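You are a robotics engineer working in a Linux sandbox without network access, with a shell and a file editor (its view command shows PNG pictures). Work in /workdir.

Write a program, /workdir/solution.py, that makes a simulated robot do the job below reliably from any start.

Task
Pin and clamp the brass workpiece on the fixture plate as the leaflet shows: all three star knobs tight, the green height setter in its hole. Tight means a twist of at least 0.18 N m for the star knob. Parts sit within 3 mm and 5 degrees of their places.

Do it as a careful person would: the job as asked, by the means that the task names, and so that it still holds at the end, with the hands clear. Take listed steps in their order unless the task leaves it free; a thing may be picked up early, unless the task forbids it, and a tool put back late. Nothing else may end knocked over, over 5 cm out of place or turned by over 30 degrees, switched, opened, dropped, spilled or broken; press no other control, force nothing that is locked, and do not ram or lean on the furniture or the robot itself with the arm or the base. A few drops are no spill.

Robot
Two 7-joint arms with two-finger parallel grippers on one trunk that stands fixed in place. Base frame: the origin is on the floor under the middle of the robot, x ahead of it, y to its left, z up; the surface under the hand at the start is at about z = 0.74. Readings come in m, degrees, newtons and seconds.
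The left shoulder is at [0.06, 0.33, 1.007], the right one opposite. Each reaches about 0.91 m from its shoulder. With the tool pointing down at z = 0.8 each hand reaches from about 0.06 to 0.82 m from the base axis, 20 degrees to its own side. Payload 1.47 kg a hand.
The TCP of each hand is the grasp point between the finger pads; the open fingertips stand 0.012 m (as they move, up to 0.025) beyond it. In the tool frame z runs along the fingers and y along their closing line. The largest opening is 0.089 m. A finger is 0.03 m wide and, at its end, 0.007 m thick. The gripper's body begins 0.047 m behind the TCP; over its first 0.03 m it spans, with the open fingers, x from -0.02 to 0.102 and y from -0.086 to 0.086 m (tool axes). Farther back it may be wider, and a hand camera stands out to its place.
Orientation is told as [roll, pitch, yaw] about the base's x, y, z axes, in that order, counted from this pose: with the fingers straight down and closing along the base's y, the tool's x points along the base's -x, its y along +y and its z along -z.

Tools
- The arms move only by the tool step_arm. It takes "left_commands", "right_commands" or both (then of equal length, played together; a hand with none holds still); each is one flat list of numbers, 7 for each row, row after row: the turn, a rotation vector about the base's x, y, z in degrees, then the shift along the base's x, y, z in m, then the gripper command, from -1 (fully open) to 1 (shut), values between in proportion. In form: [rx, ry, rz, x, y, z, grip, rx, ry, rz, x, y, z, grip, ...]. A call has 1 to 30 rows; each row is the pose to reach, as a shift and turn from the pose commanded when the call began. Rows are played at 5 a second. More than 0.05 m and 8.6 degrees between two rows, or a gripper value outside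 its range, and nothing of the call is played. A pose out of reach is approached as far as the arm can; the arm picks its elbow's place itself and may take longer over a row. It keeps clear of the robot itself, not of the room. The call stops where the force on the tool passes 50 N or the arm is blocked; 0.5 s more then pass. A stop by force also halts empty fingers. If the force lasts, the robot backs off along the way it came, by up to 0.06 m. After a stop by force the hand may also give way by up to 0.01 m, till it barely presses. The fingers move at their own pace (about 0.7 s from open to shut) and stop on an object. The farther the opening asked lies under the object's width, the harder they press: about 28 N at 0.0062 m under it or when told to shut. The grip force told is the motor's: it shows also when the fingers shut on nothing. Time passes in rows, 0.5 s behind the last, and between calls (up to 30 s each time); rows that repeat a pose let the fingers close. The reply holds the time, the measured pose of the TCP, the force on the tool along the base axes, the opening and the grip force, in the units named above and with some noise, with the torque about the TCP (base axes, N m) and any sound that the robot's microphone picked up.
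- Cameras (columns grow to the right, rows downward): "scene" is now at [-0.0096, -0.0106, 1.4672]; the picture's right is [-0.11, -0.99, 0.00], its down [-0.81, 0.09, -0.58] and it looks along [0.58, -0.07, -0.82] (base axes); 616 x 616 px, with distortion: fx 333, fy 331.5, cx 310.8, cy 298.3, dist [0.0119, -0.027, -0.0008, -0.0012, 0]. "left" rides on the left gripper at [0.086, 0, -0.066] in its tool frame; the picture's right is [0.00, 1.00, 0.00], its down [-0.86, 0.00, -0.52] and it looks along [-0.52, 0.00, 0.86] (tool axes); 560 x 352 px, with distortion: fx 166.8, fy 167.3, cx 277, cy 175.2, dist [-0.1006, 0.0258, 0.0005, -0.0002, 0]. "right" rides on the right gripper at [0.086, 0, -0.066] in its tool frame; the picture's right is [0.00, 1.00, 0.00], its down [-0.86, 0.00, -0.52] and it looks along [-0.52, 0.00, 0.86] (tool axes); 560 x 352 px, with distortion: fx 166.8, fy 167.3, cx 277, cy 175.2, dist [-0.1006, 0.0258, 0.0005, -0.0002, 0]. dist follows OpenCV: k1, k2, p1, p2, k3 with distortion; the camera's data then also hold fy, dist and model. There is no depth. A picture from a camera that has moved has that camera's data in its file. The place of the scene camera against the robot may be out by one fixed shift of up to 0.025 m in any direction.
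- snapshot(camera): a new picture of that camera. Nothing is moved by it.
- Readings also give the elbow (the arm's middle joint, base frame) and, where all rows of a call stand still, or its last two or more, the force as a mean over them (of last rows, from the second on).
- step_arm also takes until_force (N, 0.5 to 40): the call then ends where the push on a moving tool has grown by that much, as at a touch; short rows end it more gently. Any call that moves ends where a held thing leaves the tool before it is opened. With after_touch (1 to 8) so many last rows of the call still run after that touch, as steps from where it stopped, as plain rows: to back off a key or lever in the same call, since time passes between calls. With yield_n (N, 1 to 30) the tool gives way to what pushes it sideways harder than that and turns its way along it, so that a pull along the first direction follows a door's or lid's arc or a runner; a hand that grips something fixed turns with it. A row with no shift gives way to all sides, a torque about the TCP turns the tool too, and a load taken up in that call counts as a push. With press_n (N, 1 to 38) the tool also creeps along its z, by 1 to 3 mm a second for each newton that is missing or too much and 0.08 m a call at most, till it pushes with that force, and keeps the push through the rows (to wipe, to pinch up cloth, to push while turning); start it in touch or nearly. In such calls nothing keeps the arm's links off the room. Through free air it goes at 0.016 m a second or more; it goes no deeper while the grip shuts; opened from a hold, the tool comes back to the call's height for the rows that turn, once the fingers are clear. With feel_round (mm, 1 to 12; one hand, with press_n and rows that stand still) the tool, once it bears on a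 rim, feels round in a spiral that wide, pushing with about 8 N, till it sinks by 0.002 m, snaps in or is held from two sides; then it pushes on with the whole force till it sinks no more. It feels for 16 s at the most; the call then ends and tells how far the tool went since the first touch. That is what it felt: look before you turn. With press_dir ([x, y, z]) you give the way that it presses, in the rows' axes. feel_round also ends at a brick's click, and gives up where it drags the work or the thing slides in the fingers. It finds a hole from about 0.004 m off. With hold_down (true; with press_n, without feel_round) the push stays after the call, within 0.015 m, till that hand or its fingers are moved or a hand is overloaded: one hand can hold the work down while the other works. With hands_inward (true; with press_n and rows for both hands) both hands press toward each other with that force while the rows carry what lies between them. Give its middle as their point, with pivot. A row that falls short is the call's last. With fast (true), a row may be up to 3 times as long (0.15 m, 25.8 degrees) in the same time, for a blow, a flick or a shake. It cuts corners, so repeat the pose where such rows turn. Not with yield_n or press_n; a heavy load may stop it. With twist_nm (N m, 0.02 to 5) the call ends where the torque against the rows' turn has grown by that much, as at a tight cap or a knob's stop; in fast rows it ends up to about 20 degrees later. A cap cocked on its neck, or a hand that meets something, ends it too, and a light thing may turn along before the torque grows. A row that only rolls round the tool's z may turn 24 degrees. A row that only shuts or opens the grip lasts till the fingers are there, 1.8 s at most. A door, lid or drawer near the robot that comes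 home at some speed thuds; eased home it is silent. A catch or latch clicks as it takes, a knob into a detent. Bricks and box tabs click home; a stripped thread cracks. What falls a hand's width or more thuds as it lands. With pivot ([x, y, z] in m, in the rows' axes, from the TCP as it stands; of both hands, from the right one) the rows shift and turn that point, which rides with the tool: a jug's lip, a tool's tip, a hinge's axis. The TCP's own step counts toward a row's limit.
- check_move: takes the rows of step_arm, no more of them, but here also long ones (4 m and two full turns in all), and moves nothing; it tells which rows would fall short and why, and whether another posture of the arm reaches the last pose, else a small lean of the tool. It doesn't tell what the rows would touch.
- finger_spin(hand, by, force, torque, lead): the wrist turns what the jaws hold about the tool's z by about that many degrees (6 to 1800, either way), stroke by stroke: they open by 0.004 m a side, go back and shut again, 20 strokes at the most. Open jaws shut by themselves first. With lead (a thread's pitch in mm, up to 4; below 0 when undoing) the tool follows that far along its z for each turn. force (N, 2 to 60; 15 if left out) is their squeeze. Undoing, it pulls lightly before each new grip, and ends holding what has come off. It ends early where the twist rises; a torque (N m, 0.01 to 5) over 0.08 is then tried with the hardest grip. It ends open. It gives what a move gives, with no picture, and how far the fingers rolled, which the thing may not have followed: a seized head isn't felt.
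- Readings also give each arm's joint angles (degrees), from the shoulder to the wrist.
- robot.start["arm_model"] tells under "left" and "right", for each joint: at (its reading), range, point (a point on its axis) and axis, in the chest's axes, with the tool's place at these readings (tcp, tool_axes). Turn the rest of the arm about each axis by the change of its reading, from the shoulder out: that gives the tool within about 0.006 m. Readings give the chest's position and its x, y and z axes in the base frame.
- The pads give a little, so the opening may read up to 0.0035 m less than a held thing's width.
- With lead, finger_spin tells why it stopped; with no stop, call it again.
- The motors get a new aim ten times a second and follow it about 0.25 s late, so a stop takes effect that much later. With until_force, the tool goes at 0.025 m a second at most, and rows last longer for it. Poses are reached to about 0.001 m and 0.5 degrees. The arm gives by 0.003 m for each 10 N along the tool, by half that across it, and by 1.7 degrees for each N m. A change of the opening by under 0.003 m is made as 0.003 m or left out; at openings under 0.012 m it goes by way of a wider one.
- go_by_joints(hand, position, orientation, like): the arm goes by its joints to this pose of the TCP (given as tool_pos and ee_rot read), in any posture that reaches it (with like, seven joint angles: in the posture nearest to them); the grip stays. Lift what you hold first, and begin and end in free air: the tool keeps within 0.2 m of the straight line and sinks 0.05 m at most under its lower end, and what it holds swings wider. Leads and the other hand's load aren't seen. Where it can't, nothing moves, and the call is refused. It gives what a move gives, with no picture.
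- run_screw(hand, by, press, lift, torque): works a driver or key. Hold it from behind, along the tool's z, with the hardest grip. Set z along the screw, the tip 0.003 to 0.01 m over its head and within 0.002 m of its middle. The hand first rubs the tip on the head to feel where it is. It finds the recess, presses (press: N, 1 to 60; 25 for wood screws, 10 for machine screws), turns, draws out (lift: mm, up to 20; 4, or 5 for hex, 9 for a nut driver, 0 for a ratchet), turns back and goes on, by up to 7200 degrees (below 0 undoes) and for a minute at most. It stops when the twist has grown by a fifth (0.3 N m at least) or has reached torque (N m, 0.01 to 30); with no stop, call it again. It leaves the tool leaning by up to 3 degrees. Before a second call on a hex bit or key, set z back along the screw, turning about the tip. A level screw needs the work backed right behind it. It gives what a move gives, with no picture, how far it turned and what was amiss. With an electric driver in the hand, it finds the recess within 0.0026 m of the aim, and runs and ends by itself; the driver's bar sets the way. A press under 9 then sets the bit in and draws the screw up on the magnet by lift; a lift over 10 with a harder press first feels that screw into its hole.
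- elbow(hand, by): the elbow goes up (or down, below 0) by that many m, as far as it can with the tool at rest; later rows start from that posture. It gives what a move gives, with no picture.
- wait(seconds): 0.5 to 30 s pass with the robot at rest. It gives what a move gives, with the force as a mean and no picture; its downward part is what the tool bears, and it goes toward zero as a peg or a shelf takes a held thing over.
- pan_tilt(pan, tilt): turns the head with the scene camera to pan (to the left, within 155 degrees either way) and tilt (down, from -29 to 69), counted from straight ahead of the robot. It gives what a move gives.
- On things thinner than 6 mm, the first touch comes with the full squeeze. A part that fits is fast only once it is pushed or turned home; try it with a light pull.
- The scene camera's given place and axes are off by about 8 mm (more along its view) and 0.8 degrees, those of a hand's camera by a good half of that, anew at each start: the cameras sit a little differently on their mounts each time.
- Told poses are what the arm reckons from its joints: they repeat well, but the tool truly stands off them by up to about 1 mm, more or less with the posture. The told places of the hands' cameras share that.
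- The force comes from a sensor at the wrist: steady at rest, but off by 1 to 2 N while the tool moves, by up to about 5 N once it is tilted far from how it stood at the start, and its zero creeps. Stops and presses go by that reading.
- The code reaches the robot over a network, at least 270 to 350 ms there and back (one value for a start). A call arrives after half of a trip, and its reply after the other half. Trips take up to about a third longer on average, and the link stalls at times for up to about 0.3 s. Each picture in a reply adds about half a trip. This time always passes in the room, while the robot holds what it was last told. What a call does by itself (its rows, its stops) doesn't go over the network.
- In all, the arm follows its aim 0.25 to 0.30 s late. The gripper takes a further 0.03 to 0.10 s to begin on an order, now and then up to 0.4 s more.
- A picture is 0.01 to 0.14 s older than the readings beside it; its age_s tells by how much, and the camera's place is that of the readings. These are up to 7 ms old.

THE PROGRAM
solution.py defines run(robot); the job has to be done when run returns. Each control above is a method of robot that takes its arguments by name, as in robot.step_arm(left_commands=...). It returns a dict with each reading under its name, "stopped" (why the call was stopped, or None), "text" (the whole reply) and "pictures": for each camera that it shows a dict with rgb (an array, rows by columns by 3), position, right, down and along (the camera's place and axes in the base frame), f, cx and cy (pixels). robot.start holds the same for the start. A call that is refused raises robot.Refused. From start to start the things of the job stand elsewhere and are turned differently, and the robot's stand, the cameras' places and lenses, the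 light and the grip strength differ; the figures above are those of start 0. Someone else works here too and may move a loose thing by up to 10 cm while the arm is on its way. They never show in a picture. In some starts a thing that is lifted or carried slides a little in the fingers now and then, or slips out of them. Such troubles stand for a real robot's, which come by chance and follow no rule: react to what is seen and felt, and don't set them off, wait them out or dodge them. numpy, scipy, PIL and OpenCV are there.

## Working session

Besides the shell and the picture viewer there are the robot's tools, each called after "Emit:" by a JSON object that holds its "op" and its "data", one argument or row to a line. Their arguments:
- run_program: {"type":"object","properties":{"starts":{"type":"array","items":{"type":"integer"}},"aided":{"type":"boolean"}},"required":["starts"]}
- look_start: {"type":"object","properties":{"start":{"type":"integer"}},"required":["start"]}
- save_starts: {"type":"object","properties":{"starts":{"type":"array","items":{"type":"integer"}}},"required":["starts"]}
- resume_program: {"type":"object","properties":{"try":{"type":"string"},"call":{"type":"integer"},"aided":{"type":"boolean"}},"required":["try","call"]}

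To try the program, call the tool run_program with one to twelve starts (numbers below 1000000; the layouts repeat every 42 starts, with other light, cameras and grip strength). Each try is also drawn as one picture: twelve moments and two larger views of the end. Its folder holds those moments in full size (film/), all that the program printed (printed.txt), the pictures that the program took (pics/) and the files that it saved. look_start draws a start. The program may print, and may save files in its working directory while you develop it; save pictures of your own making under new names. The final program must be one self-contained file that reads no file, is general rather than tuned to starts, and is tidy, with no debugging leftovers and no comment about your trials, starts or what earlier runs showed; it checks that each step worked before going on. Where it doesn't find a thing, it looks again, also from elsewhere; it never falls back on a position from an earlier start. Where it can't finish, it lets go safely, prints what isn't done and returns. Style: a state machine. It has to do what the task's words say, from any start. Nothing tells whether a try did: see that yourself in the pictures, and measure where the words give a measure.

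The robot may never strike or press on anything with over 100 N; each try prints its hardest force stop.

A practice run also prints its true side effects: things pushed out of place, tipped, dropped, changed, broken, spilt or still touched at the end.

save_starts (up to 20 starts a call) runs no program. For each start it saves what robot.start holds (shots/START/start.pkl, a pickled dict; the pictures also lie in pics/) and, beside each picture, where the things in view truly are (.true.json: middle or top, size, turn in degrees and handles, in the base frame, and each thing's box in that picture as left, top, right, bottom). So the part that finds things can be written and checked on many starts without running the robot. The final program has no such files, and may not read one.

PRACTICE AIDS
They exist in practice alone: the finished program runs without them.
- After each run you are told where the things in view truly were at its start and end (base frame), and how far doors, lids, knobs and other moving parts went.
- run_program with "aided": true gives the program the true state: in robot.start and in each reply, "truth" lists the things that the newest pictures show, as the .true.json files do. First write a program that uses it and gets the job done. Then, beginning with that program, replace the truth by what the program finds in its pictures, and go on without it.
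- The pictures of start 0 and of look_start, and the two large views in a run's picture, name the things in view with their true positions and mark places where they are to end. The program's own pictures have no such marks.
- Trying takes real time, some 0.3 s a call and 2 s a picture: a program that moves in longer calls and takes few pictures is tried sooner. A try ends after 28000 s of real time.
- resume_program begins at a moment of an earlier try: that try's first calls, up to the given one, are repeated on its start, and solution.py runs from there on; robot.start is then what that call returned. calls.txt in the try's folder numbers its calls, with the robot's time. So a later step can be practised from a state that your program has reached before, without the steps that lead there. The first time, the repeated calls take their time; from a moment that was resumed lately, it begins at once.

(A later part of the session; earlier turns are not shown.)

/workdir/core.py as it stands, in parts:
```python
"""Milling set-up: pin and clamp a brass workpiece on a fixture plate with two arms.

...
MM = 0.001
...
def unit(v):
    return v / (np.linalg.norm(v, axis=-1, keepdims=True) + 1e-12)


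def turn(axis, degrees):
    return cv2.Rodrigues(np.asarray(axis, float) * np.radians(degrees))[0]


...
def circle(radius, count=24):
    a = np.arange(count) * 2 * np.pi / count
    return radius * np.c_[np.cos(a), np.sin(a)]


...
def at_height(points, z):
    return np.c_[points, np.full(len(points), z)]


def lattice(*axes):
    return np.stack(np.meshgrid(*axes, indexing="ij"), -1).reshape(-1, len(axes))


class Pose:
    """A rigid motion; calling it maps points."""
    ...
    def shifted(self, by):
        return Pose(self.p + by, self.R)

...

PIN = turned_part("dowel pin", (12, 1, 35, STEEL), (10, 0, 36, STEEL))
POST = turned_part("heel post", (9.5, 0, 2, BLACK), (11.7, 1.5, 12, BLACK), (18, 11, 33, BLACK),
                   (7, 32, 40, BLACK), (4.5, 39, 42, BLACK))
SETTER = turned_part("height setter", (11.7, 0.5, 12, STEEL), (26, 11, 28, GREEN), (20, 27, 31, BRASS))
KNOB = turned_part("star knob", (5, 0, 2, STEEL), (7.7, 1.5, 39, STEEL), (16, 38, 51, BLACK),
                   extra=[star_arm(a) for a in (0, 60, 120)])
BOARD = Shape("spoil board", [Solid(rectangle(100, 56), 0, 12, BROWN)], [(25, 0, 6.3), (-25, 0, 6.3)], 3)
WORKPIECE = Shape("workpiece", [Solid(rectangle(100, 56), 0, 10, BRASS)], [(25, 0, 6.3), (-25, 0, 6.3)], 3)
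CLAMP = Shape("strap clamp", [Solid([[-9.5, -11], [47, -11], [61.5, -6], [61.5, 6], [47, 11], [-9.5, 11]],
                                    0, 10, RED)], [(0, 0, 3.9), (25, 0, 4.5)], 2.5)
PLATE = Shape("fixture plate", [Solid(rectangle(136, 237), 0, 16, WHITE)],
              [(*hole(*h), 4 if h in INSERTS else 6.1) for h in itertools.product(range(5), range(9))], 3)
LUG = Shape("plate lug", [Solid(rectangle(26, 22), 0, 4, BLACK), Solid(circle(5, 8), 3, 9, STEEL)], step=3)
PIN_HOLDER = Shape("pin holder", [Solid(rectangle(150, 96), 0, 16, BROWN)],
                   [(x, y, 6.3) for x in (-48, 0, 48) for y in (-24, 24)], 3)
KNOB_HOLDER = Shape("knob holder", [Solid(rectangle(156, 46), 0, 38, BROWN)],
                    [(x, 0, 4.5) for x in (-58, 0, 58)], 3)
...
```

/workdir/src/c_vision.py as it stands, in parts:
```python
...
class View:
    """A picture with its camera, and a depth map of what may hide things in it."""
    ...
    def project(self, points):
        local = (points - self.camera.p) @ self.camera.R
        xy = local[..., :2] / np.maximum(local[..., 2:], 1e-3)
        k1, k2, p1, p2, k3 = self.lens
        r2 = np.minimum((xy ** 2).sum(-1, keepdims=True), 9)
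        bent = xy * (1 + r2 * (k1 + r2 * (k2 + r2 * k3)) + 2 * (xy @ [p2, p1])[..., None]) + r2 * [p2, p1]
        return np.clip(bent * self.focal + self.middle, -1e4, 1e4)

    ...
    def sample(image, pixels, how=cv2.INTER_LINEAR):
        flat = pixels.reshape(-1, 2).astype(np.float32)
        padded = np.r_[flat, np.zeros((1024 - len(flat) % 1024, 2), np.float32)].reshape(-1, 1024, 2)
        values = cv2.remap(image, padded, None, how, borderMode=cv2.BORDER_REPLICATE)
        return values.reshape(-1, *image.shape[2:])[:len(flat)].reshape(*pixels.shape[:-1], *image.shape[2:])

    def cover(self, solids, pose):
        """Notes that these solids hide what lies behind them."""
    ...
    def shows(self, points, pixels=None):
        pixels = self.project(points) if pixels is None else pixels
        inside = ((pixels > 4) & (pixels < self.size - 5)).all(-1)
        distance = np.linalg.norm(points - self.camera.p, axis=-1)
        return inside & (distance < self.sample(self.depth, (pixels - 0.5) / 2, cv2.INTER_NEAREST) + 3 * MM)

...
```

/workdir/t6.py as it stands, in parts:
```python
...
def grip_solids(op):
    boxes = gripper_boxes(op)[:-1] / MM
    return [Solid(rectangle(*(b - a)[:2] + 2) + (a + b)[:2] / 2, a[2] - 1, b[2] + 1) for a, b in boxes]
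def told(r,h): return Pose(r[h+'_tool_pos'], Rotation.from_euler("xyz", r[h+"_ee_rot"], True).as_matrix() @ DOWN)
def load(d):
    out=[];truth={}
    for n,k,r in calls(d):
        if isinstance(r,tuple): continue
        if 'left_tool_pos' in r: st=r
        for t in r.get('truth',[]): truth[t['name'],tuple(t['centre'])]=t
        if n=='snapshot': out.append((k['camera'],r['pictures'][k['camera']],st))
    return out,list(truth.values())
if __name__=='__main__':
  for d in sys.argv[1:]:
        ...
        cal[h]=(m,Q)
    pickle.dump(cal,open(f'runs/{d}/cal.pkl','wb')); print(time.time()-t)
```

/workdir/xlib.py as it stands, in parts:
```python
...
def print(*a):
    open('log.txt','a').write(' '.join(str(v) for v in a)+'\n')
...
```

```bash
cd /workdir && cat > t7.py <<'EOF'
from t6 import *
def views(d):
    P,T=load(d); cal=pickle.load(open(f'runs/{d}/cal.pkl','rb'))
    plate=Pose(np.mean([cal[h][1].p for h in cal],0)); V=[]
    for c,p,st in P:
        if c in cal:
            v=View(p,cal[c][0]); b=plate.p-cal[c][1].p; v.camera=v.camera.shifted(b); v.hand=told(st,c).shifted(b); v.name=c
            v.cover(grip_solids(st[c+'_width']),v.hand); V.append(v)
    return plate,V,T
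SH={'dowel pin':PIN,'black heel post':POST,'green height setter':SETTER,'star knob':KNOB,'brown spoil board':BOARD,'brass workpiece':WORKPIECE,'red strap clamp':CLAMP,'pin holder':PIN_HOLDER,'knob holder':KNOB_HOLDER}
def tpose(t):
    s=SH[t['name']]; R=turn(Z,t['yaw']); return Pose(np.array(t['centre'])-R@s.centre,R)
if __name__=='__main__':
    from collections import defaultdict
    D=defaultdict(list)
    for d in sys.argv[1:]:
        plate,V,T=views(d)
        th=[(SH[t['name']],tpose(t)) for t in T if t['name'] in SH and t.get('tilt',0)==0]+[(PLATE,plate)]
        for v in V:
            for s,p in th: v.cover(s.solids,p)
            im=cv2.GaussianBlur(v.rgb.astype(np.float32),(0,0),0.8)+8
            g=(im[...,1]>1.12*im[...,0])&(im[...,1]>im[...,2])&(im[...,1]>40)
            ref=np.median(im[g],0)
            L=np.log(im/ref); F=np.dstack([L[...,0]-L[...,1],L[...,2]-L[...,1],L.mean(2)])
            pts=at_height(np.random.uniform([-.17,-.35],[.15,.25],(600,2)),0.001)+plate.p
            ok=v.shows(pts); D['bench'].append(v.sample(F,v.project(pts[ok])))
            D['ref'].append([[np.log(ref[0]/ref[1]),np.log(ref[2]/ref[1]),np.log(ref).mean()]])
            for s,p in th:
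                pts=p(s.skin); n=s.normals@p.R.T; e=v.camera.p-pts
                if np.linalg.norm(e[0])>0.36: continue
                ok=v.shows(pts+n*0.002)&((unit(e)*n).sum(1)>0.5)
                f=v.sample(F,v.project(pts))
                for c in set(s.colours):
                    for nm,m in (('top',n[:,2]>.5),('side',n[:,2]<.5)):
                        x=f[ok&m&(s.colours==c)]
                        if len(x): D[s.name.split()[-1 if 'holder' not in s.name else 0]+('H' if 'holder' in s.name else '')+str(c)+nm].append(x[np.random.permutation(len(x))[:60]])
    D={k:np.concatenate(v) for k,v in D.items()}; pickle.dump(D,open('v/colours.pkl','wb'))
    ims=[]
    for k in sorted(D):
        x=D[k]; print(k.ljust(16),len(x),*[np.percentile(x[:,i],[5,25,50,75,95]) for i in range(3)])
        im=np.zeros((200,400,3),np.uint8)
        if k=='ref': continue
        for a,col in ((D['bench'][::20],(0,120,0)),(x[:3000] if len(x)<3000 else x[::len(x)//3000],(255,255,255))):
            for u,w,l in a:
                cv2.circle(im,(int(50+u*70),int(140+w*90)),0,col); cv2.circle(im,(int(250+u*70),int(70-l*55)),0,col)
        cv2.putText(im,k,(5,195),0,.5,(0,255,255)); im[0]=im[:,0]=90; ims.append(im)
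    ims+=[ims[0]*0]*(-len(ims)%4)
    cv2.imwrite('v/a.png',np.vstack([np.hstack(ims[i:i+4]) for i in range(0,len(ims),4)]))
EOF
python3 t7.py 009_start{0,3,8,12,14,20,21}
```

```text
bench            36382 [-0.05 -0.02  0.01  0.04  0.16] [-0.03 -0.01  0.    0.02  0.05] [-0.37 -0.08  0.01  0.08  0.17]
board5side       1754 [0.2  0.36 0.46 0.5  0.53] [-0.25 -0.19 -0.16 -0.12 -0.03] [-1.25 -1.05 -0.86 -0.48 -0.02]
board5top        3704 [0.36 0.5  0.51 0.52 0.54] [-0.16 -0.15 -0.13 -0.12 -0.07] [-0.18  0.03  0.13  0.2   0.27]
clamp3side       3378 [0.26 0.55 1.1  1.38 1.57] [-0.13 -0.07 -0.03  0.    0.04] [-1.53 -1.22 -0.91 -0.68 -0.37]
clamp3top        8853 [0.82 1.16 1.3  1.38 1.45] [-0.03 -0.    0.02  0.04  0.06] [-0.5  -0.29 -0.18 -0.06  0.12]
knobH5side       3426 [0.25 0.43 0.46 0.49 0.53] [-0.4  -0.35 -0.32 -0.28 -0.13] [-1.04 -0.74 -0.57 -0.41 -0.13]
knobH5top        3949 [0.42 0.47 0.5  0.53 0.56] [-0.3  -0.27 -0.25 -0.22 -0.12] [0.08 0.31 0.39 0.48 0.58]
pin2side         3817 [-0.04 -0.    0.02  0.06  0.18] [-0.06 -0.04 -0.02 -0.01  0.03] [-0.6  -0.45 -0.35 -0.25 -0.  ]
pin2top          1079 [0.09 0.16 0.21 0.23 0.26] [0.02 0.05 0.07 0.08 0.12] [-0.02  0.15  0.3   0.47  0.88]
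pinH5side        576 [0.18 0.35 0.48 0.51 0.54] [-0.46 -0.36 -0.31 -0.22 -0.1 ] [-1.07 -0.71 -0.55 -0.34 -0.02]
pinH5top         2280 [0.42 0.45 0.48 0.51 0.54] [-0.3  -0.26 -0.22 -0.18 -0.13] [-0.01  0.21  0.32  0.39  0.47]
plate7side       1277 [-0.02  0.03  0.07  0.15  0.21] [-0.01  0.02  0.04  0.08  0.11] [-0.66 -0.49 -0.37 -0.16  0.23]
plate7top        6660 [0.2  0.22 0.23 0.24 0.27] [0.1  0.12 0.13 0.14 0.17] [0.4  0.59 0.72 0.89 1.08]
post1side        8006 [-0.07 -0.01  0.03  0.13  0.21] [0.   0.05 0.1  0.15 0.21] [-1.52 -1.3  -1.12 -0.87 -0.54]
post1top         4641 [0.04 0.1  0.16 0.19 0.23] [0.04 0.1  0.16 0.2  0.22] [-0.91 -0.66 -0.45 -0.22  0.13]
ref              150 [-0.3  -0.27 -0.24 -0.21 -0.19] [-0.21 -0.18 -0.15 -0.14 -0.12] [4.29 4.42 4.5  4.61 4.76]
setter2side      289 [-0.52 -0.35 -0.2  -0.06  0.02] [-0.37 -0.26 -0.17 -0.08 -0.01] [-1.15 -0.95 -0.8  -0.71 -0.54]
setter4side      352 [-0.21 -0.02  0.1   0.19  0.31] [-0.88 -0.68 -0.62 -0.56 -0.44] [-0.57 -0.37 -0.24 -0.1   0.17]
setter4top       2432 [0.17 0.31 0.41 0.46 0.5 ] [-0.68 -0.64 -0.58 -0.44 -0.22] [-0.13  0.09  0.2   0.4   0.77]
setter6side      2491 [-0.75 -0.67 -0.57 -0.4  -0.14] [-0.52 -0.47 -0.43 -0.35 -0.15] [-1.1  -0.9  -0.76 -0.63 -0.32]
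setter6top       1561 [-0.42 -0.2  -0.02  0.21  0.41] [-0.54 -0.44 -0.34 -0.23 -0.09] [-0.42 -0.19 -0.01  0.14  0.41]
workpiece4side   1445 [0.08 0.14 0.24 0.32 0.38] [-0.76 -0.64 -0.52 -0.36 -0.17] [-0.96 -0.74 -0.59 -0.4   0.07]
workpiece4top    4468 [0.23 0.36 0.4  0.42 0.44] [-0.5  -0.48 -0.45 -0.37 -0.03] [-0.    0.22  0.39  0.64  0.99]
```

View /workdir/v/a.png

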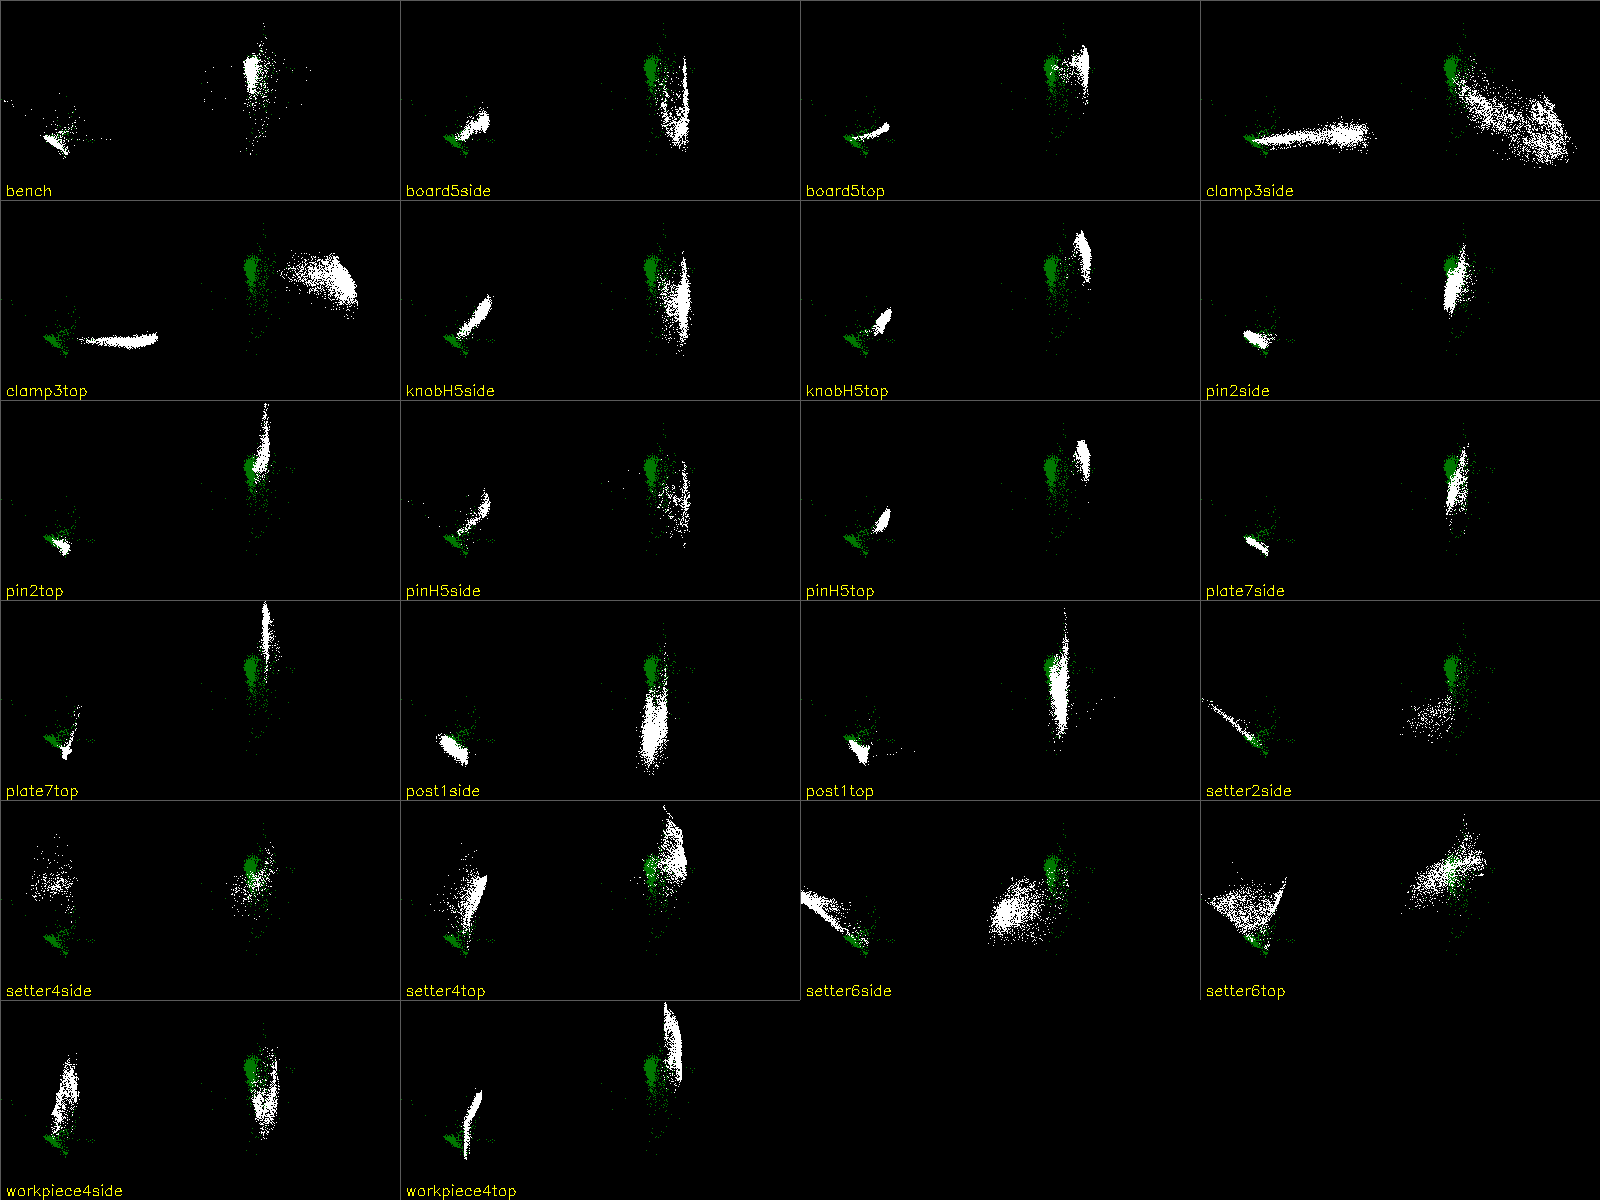

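```bash
cd /workdir && cat > t8.py <<'EOF'
from t7 import *
from common import ortho
ims=[]
for d in ['009_start0','009_start14','009_start3']:
    plate,V,T=views(d)
    for t in T:
        if 'leaflet' in t['name'] or 'holder' in t['name']: print({k:v for k,v in t.items() if k!='box'})
print(sorted({(t['name'],t['centre'][2],*t['size']) for t in T if t['name'] not in SH}))
plate,V,T=views('009_start14')
for nm,z,vi in (('pin holder',0.756,9),('knob holder',0.778,20)):
    t=[t for t in T if t['name']==nm][0]; v=V[vi]; P=tpose(t); P.p[2]=z
    g=lattice(np.arange(-60,60.1,.25),np.arange(-100,100.1,.25))[:,::-1]*MM
    im=v.sample(v.rgb,v.project(P(at_height(g,0))),cv2.INTER_CUBIC).reshape(481,801,3)[...,::-1].copy()
    im[::40,::4]=255; im[::4,::40]=255; ims.append(im)
cv2.imwrite('v/a.png',np.vstack([np.hstack(ims),cv2.resize(np.hstack([V[21].rgb,V[12].rgb])[...,::-1],(1602,503))]))
EOF
python3 t8.py
```

```text
{'name': 'knob holder', 'centre': [0.583, -0.26, 0.759], 'size': [0.156, 0.046, 0.038], 'yaw': -90.0, 'tilt': 0, 'foot_top_z': [0.74, 0.778]}
{'name': 'pin holder', 'centre': [0.563, 0.235, 0.748], 'size': [0.15, 0.096, 0.016], 'yaw': -90.0, 'tilt': 0, 'foot_top_z': [0.74, 0.756]}
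{'name': 'clamping leaflet', 'centre': [0.821, -0.052, 0.873], 'size': [0.42, 0.193, 0.265], 'yaw': -93.0, 'tilt': 0, 'foot_top_z': [0.74, 1.005]}
{'name': 'knob holder', 'centre': [0.588, -0.247, 0.759], 'size': [0.156, 0.046, 0.038], 'yaw': -81.0, 'tilt': 0, 'foot_top_z': [0.74, 0.778]}
{'name': 'pin holder', 'centre': [0.563, 0.235, 0.748], 'size': [0.15, 0.096, 0.016], 'yaw': -90.0, 'tilt': 0, 'foot_top_z': [0.74, 0.756]}
{'name': 'clamping leaflet', 'centre': [0.82, 0.002, 0.873], 'size': [0.42, 0.193, 0.265], 'yaw': -89.0, 'tilt': 0, 'foot_top_z': [0.74, 1.005]}
{'name': 'knob holder', 'centre': [0.683, -0.36, 0.759], 'size': [0.156, 0.046, 0.038], 'yaw': -90.0, 'tilt': 0, 'foot_top_z': [0.74, 0.778]}
{'name': 'pin holder', 'centre': [0.663, 0.135, 0.748], 'size': [0.15, 0.096, 0.016], 'yaw': -90.0, 'tilt': 0, 'foot_top_z': [0.74, 0.756]}
{'name': 'clamping leaflet', 'centre': [0.878, -0.121, 0.873], 'size': [0.42, 0.193, 0.265], 'yaw': -89.0, 'tilt': 0, 'foot_top_z': [0.74, 1.005]}
[('brass collar bush', 0.748, 0.026, 0.026, 0.017), ('clamping leaflet', 0.873, 0.42, 0.193, 0.265), ('shortest rib', 0.78, 0.006, 0.056, 0.07), ('silver thumb nut', 0.748, 0.027, 0.027, 0.017), ('tail bone', 0.765, 0.006, 0.042, 0.041), ('tallest rib', 0.807, 0.006, 0.056, 0.124)]
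```

View /workdir/v/a.png

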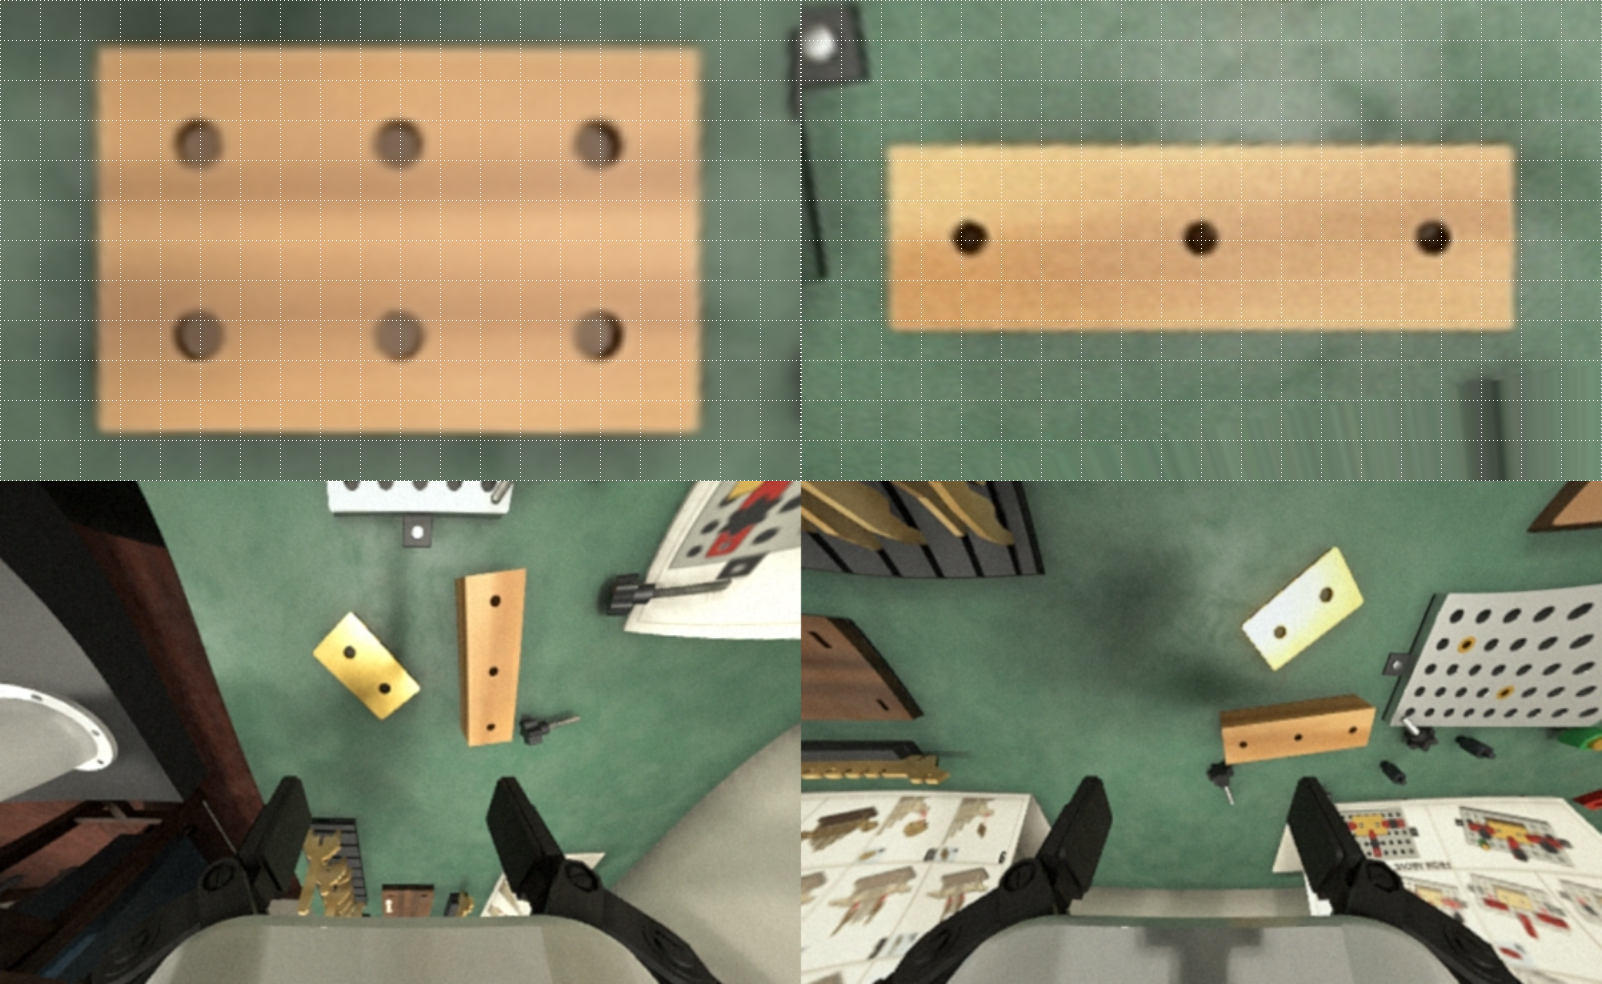

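```bash
cd /workdir && cat > t8.py <<'EOF'
from t7 import *
plate,V,T=views('009_start14')
t=[t for t in T if 'leaflet' in t['name']][0]
P=Pose([*t['centre'][:2],0.74],turn(Z,t['yaw']+90))
ims=[]
def line(im,v,a,b,col):
    uv=v.project(a+np.linspace(0,1,60)[:,None]*(b-a))*2+.5
    for u in uv: cv2.circle(im,(int(u[0]),int(u[1])),0,col)
for v in (V[5],V[16],V[6],V[21]):
    im=cv2.resize(v.rgb[...,::-1],None,fx=2,fy=2,interpolation=cv2.INTER_CUBIC)
    for s,col in ((.134,(0,0,255)),(.16,(255,0,255)),(.186,(255,0,0))):
        c=P(np.array([[-.0965,-.21,0],[-.0965,.21,0],[-.0965+s,.21,.265],[-.0965+s,-.21,.265]]))
        for i in range(4): line(im,v,c[i],c[i-1],col)
    c=P(np.array([[-.0965,-.21,0],[-.0965,.21,0],[.0965,.21,0],[.0965,-.21,0]]))
    for i in range(4): line(im,v,c[i],c[i-1],(0,255,255))
    m=cv2.resize(np.isfinite(v.depth).astype(np.uint8),None,fx=4,fy=4,interpolation=0)
    im[cv2.morphologyEx(m,cv2.MORPH_GRADIENT,np.ones((2,2)))>0]=(0,255,0)
    ims.append(im)
cv2.imwrite('v/a.png',cv2.resize(np.vstack([np.hstack(ims[:2]),np.hstack(ims[2:])]),None,fx=.8,fy=.8,interpolation=cv2.INTER_AREA))
EOF
python3 t8.py
```

```text
(no output)
```

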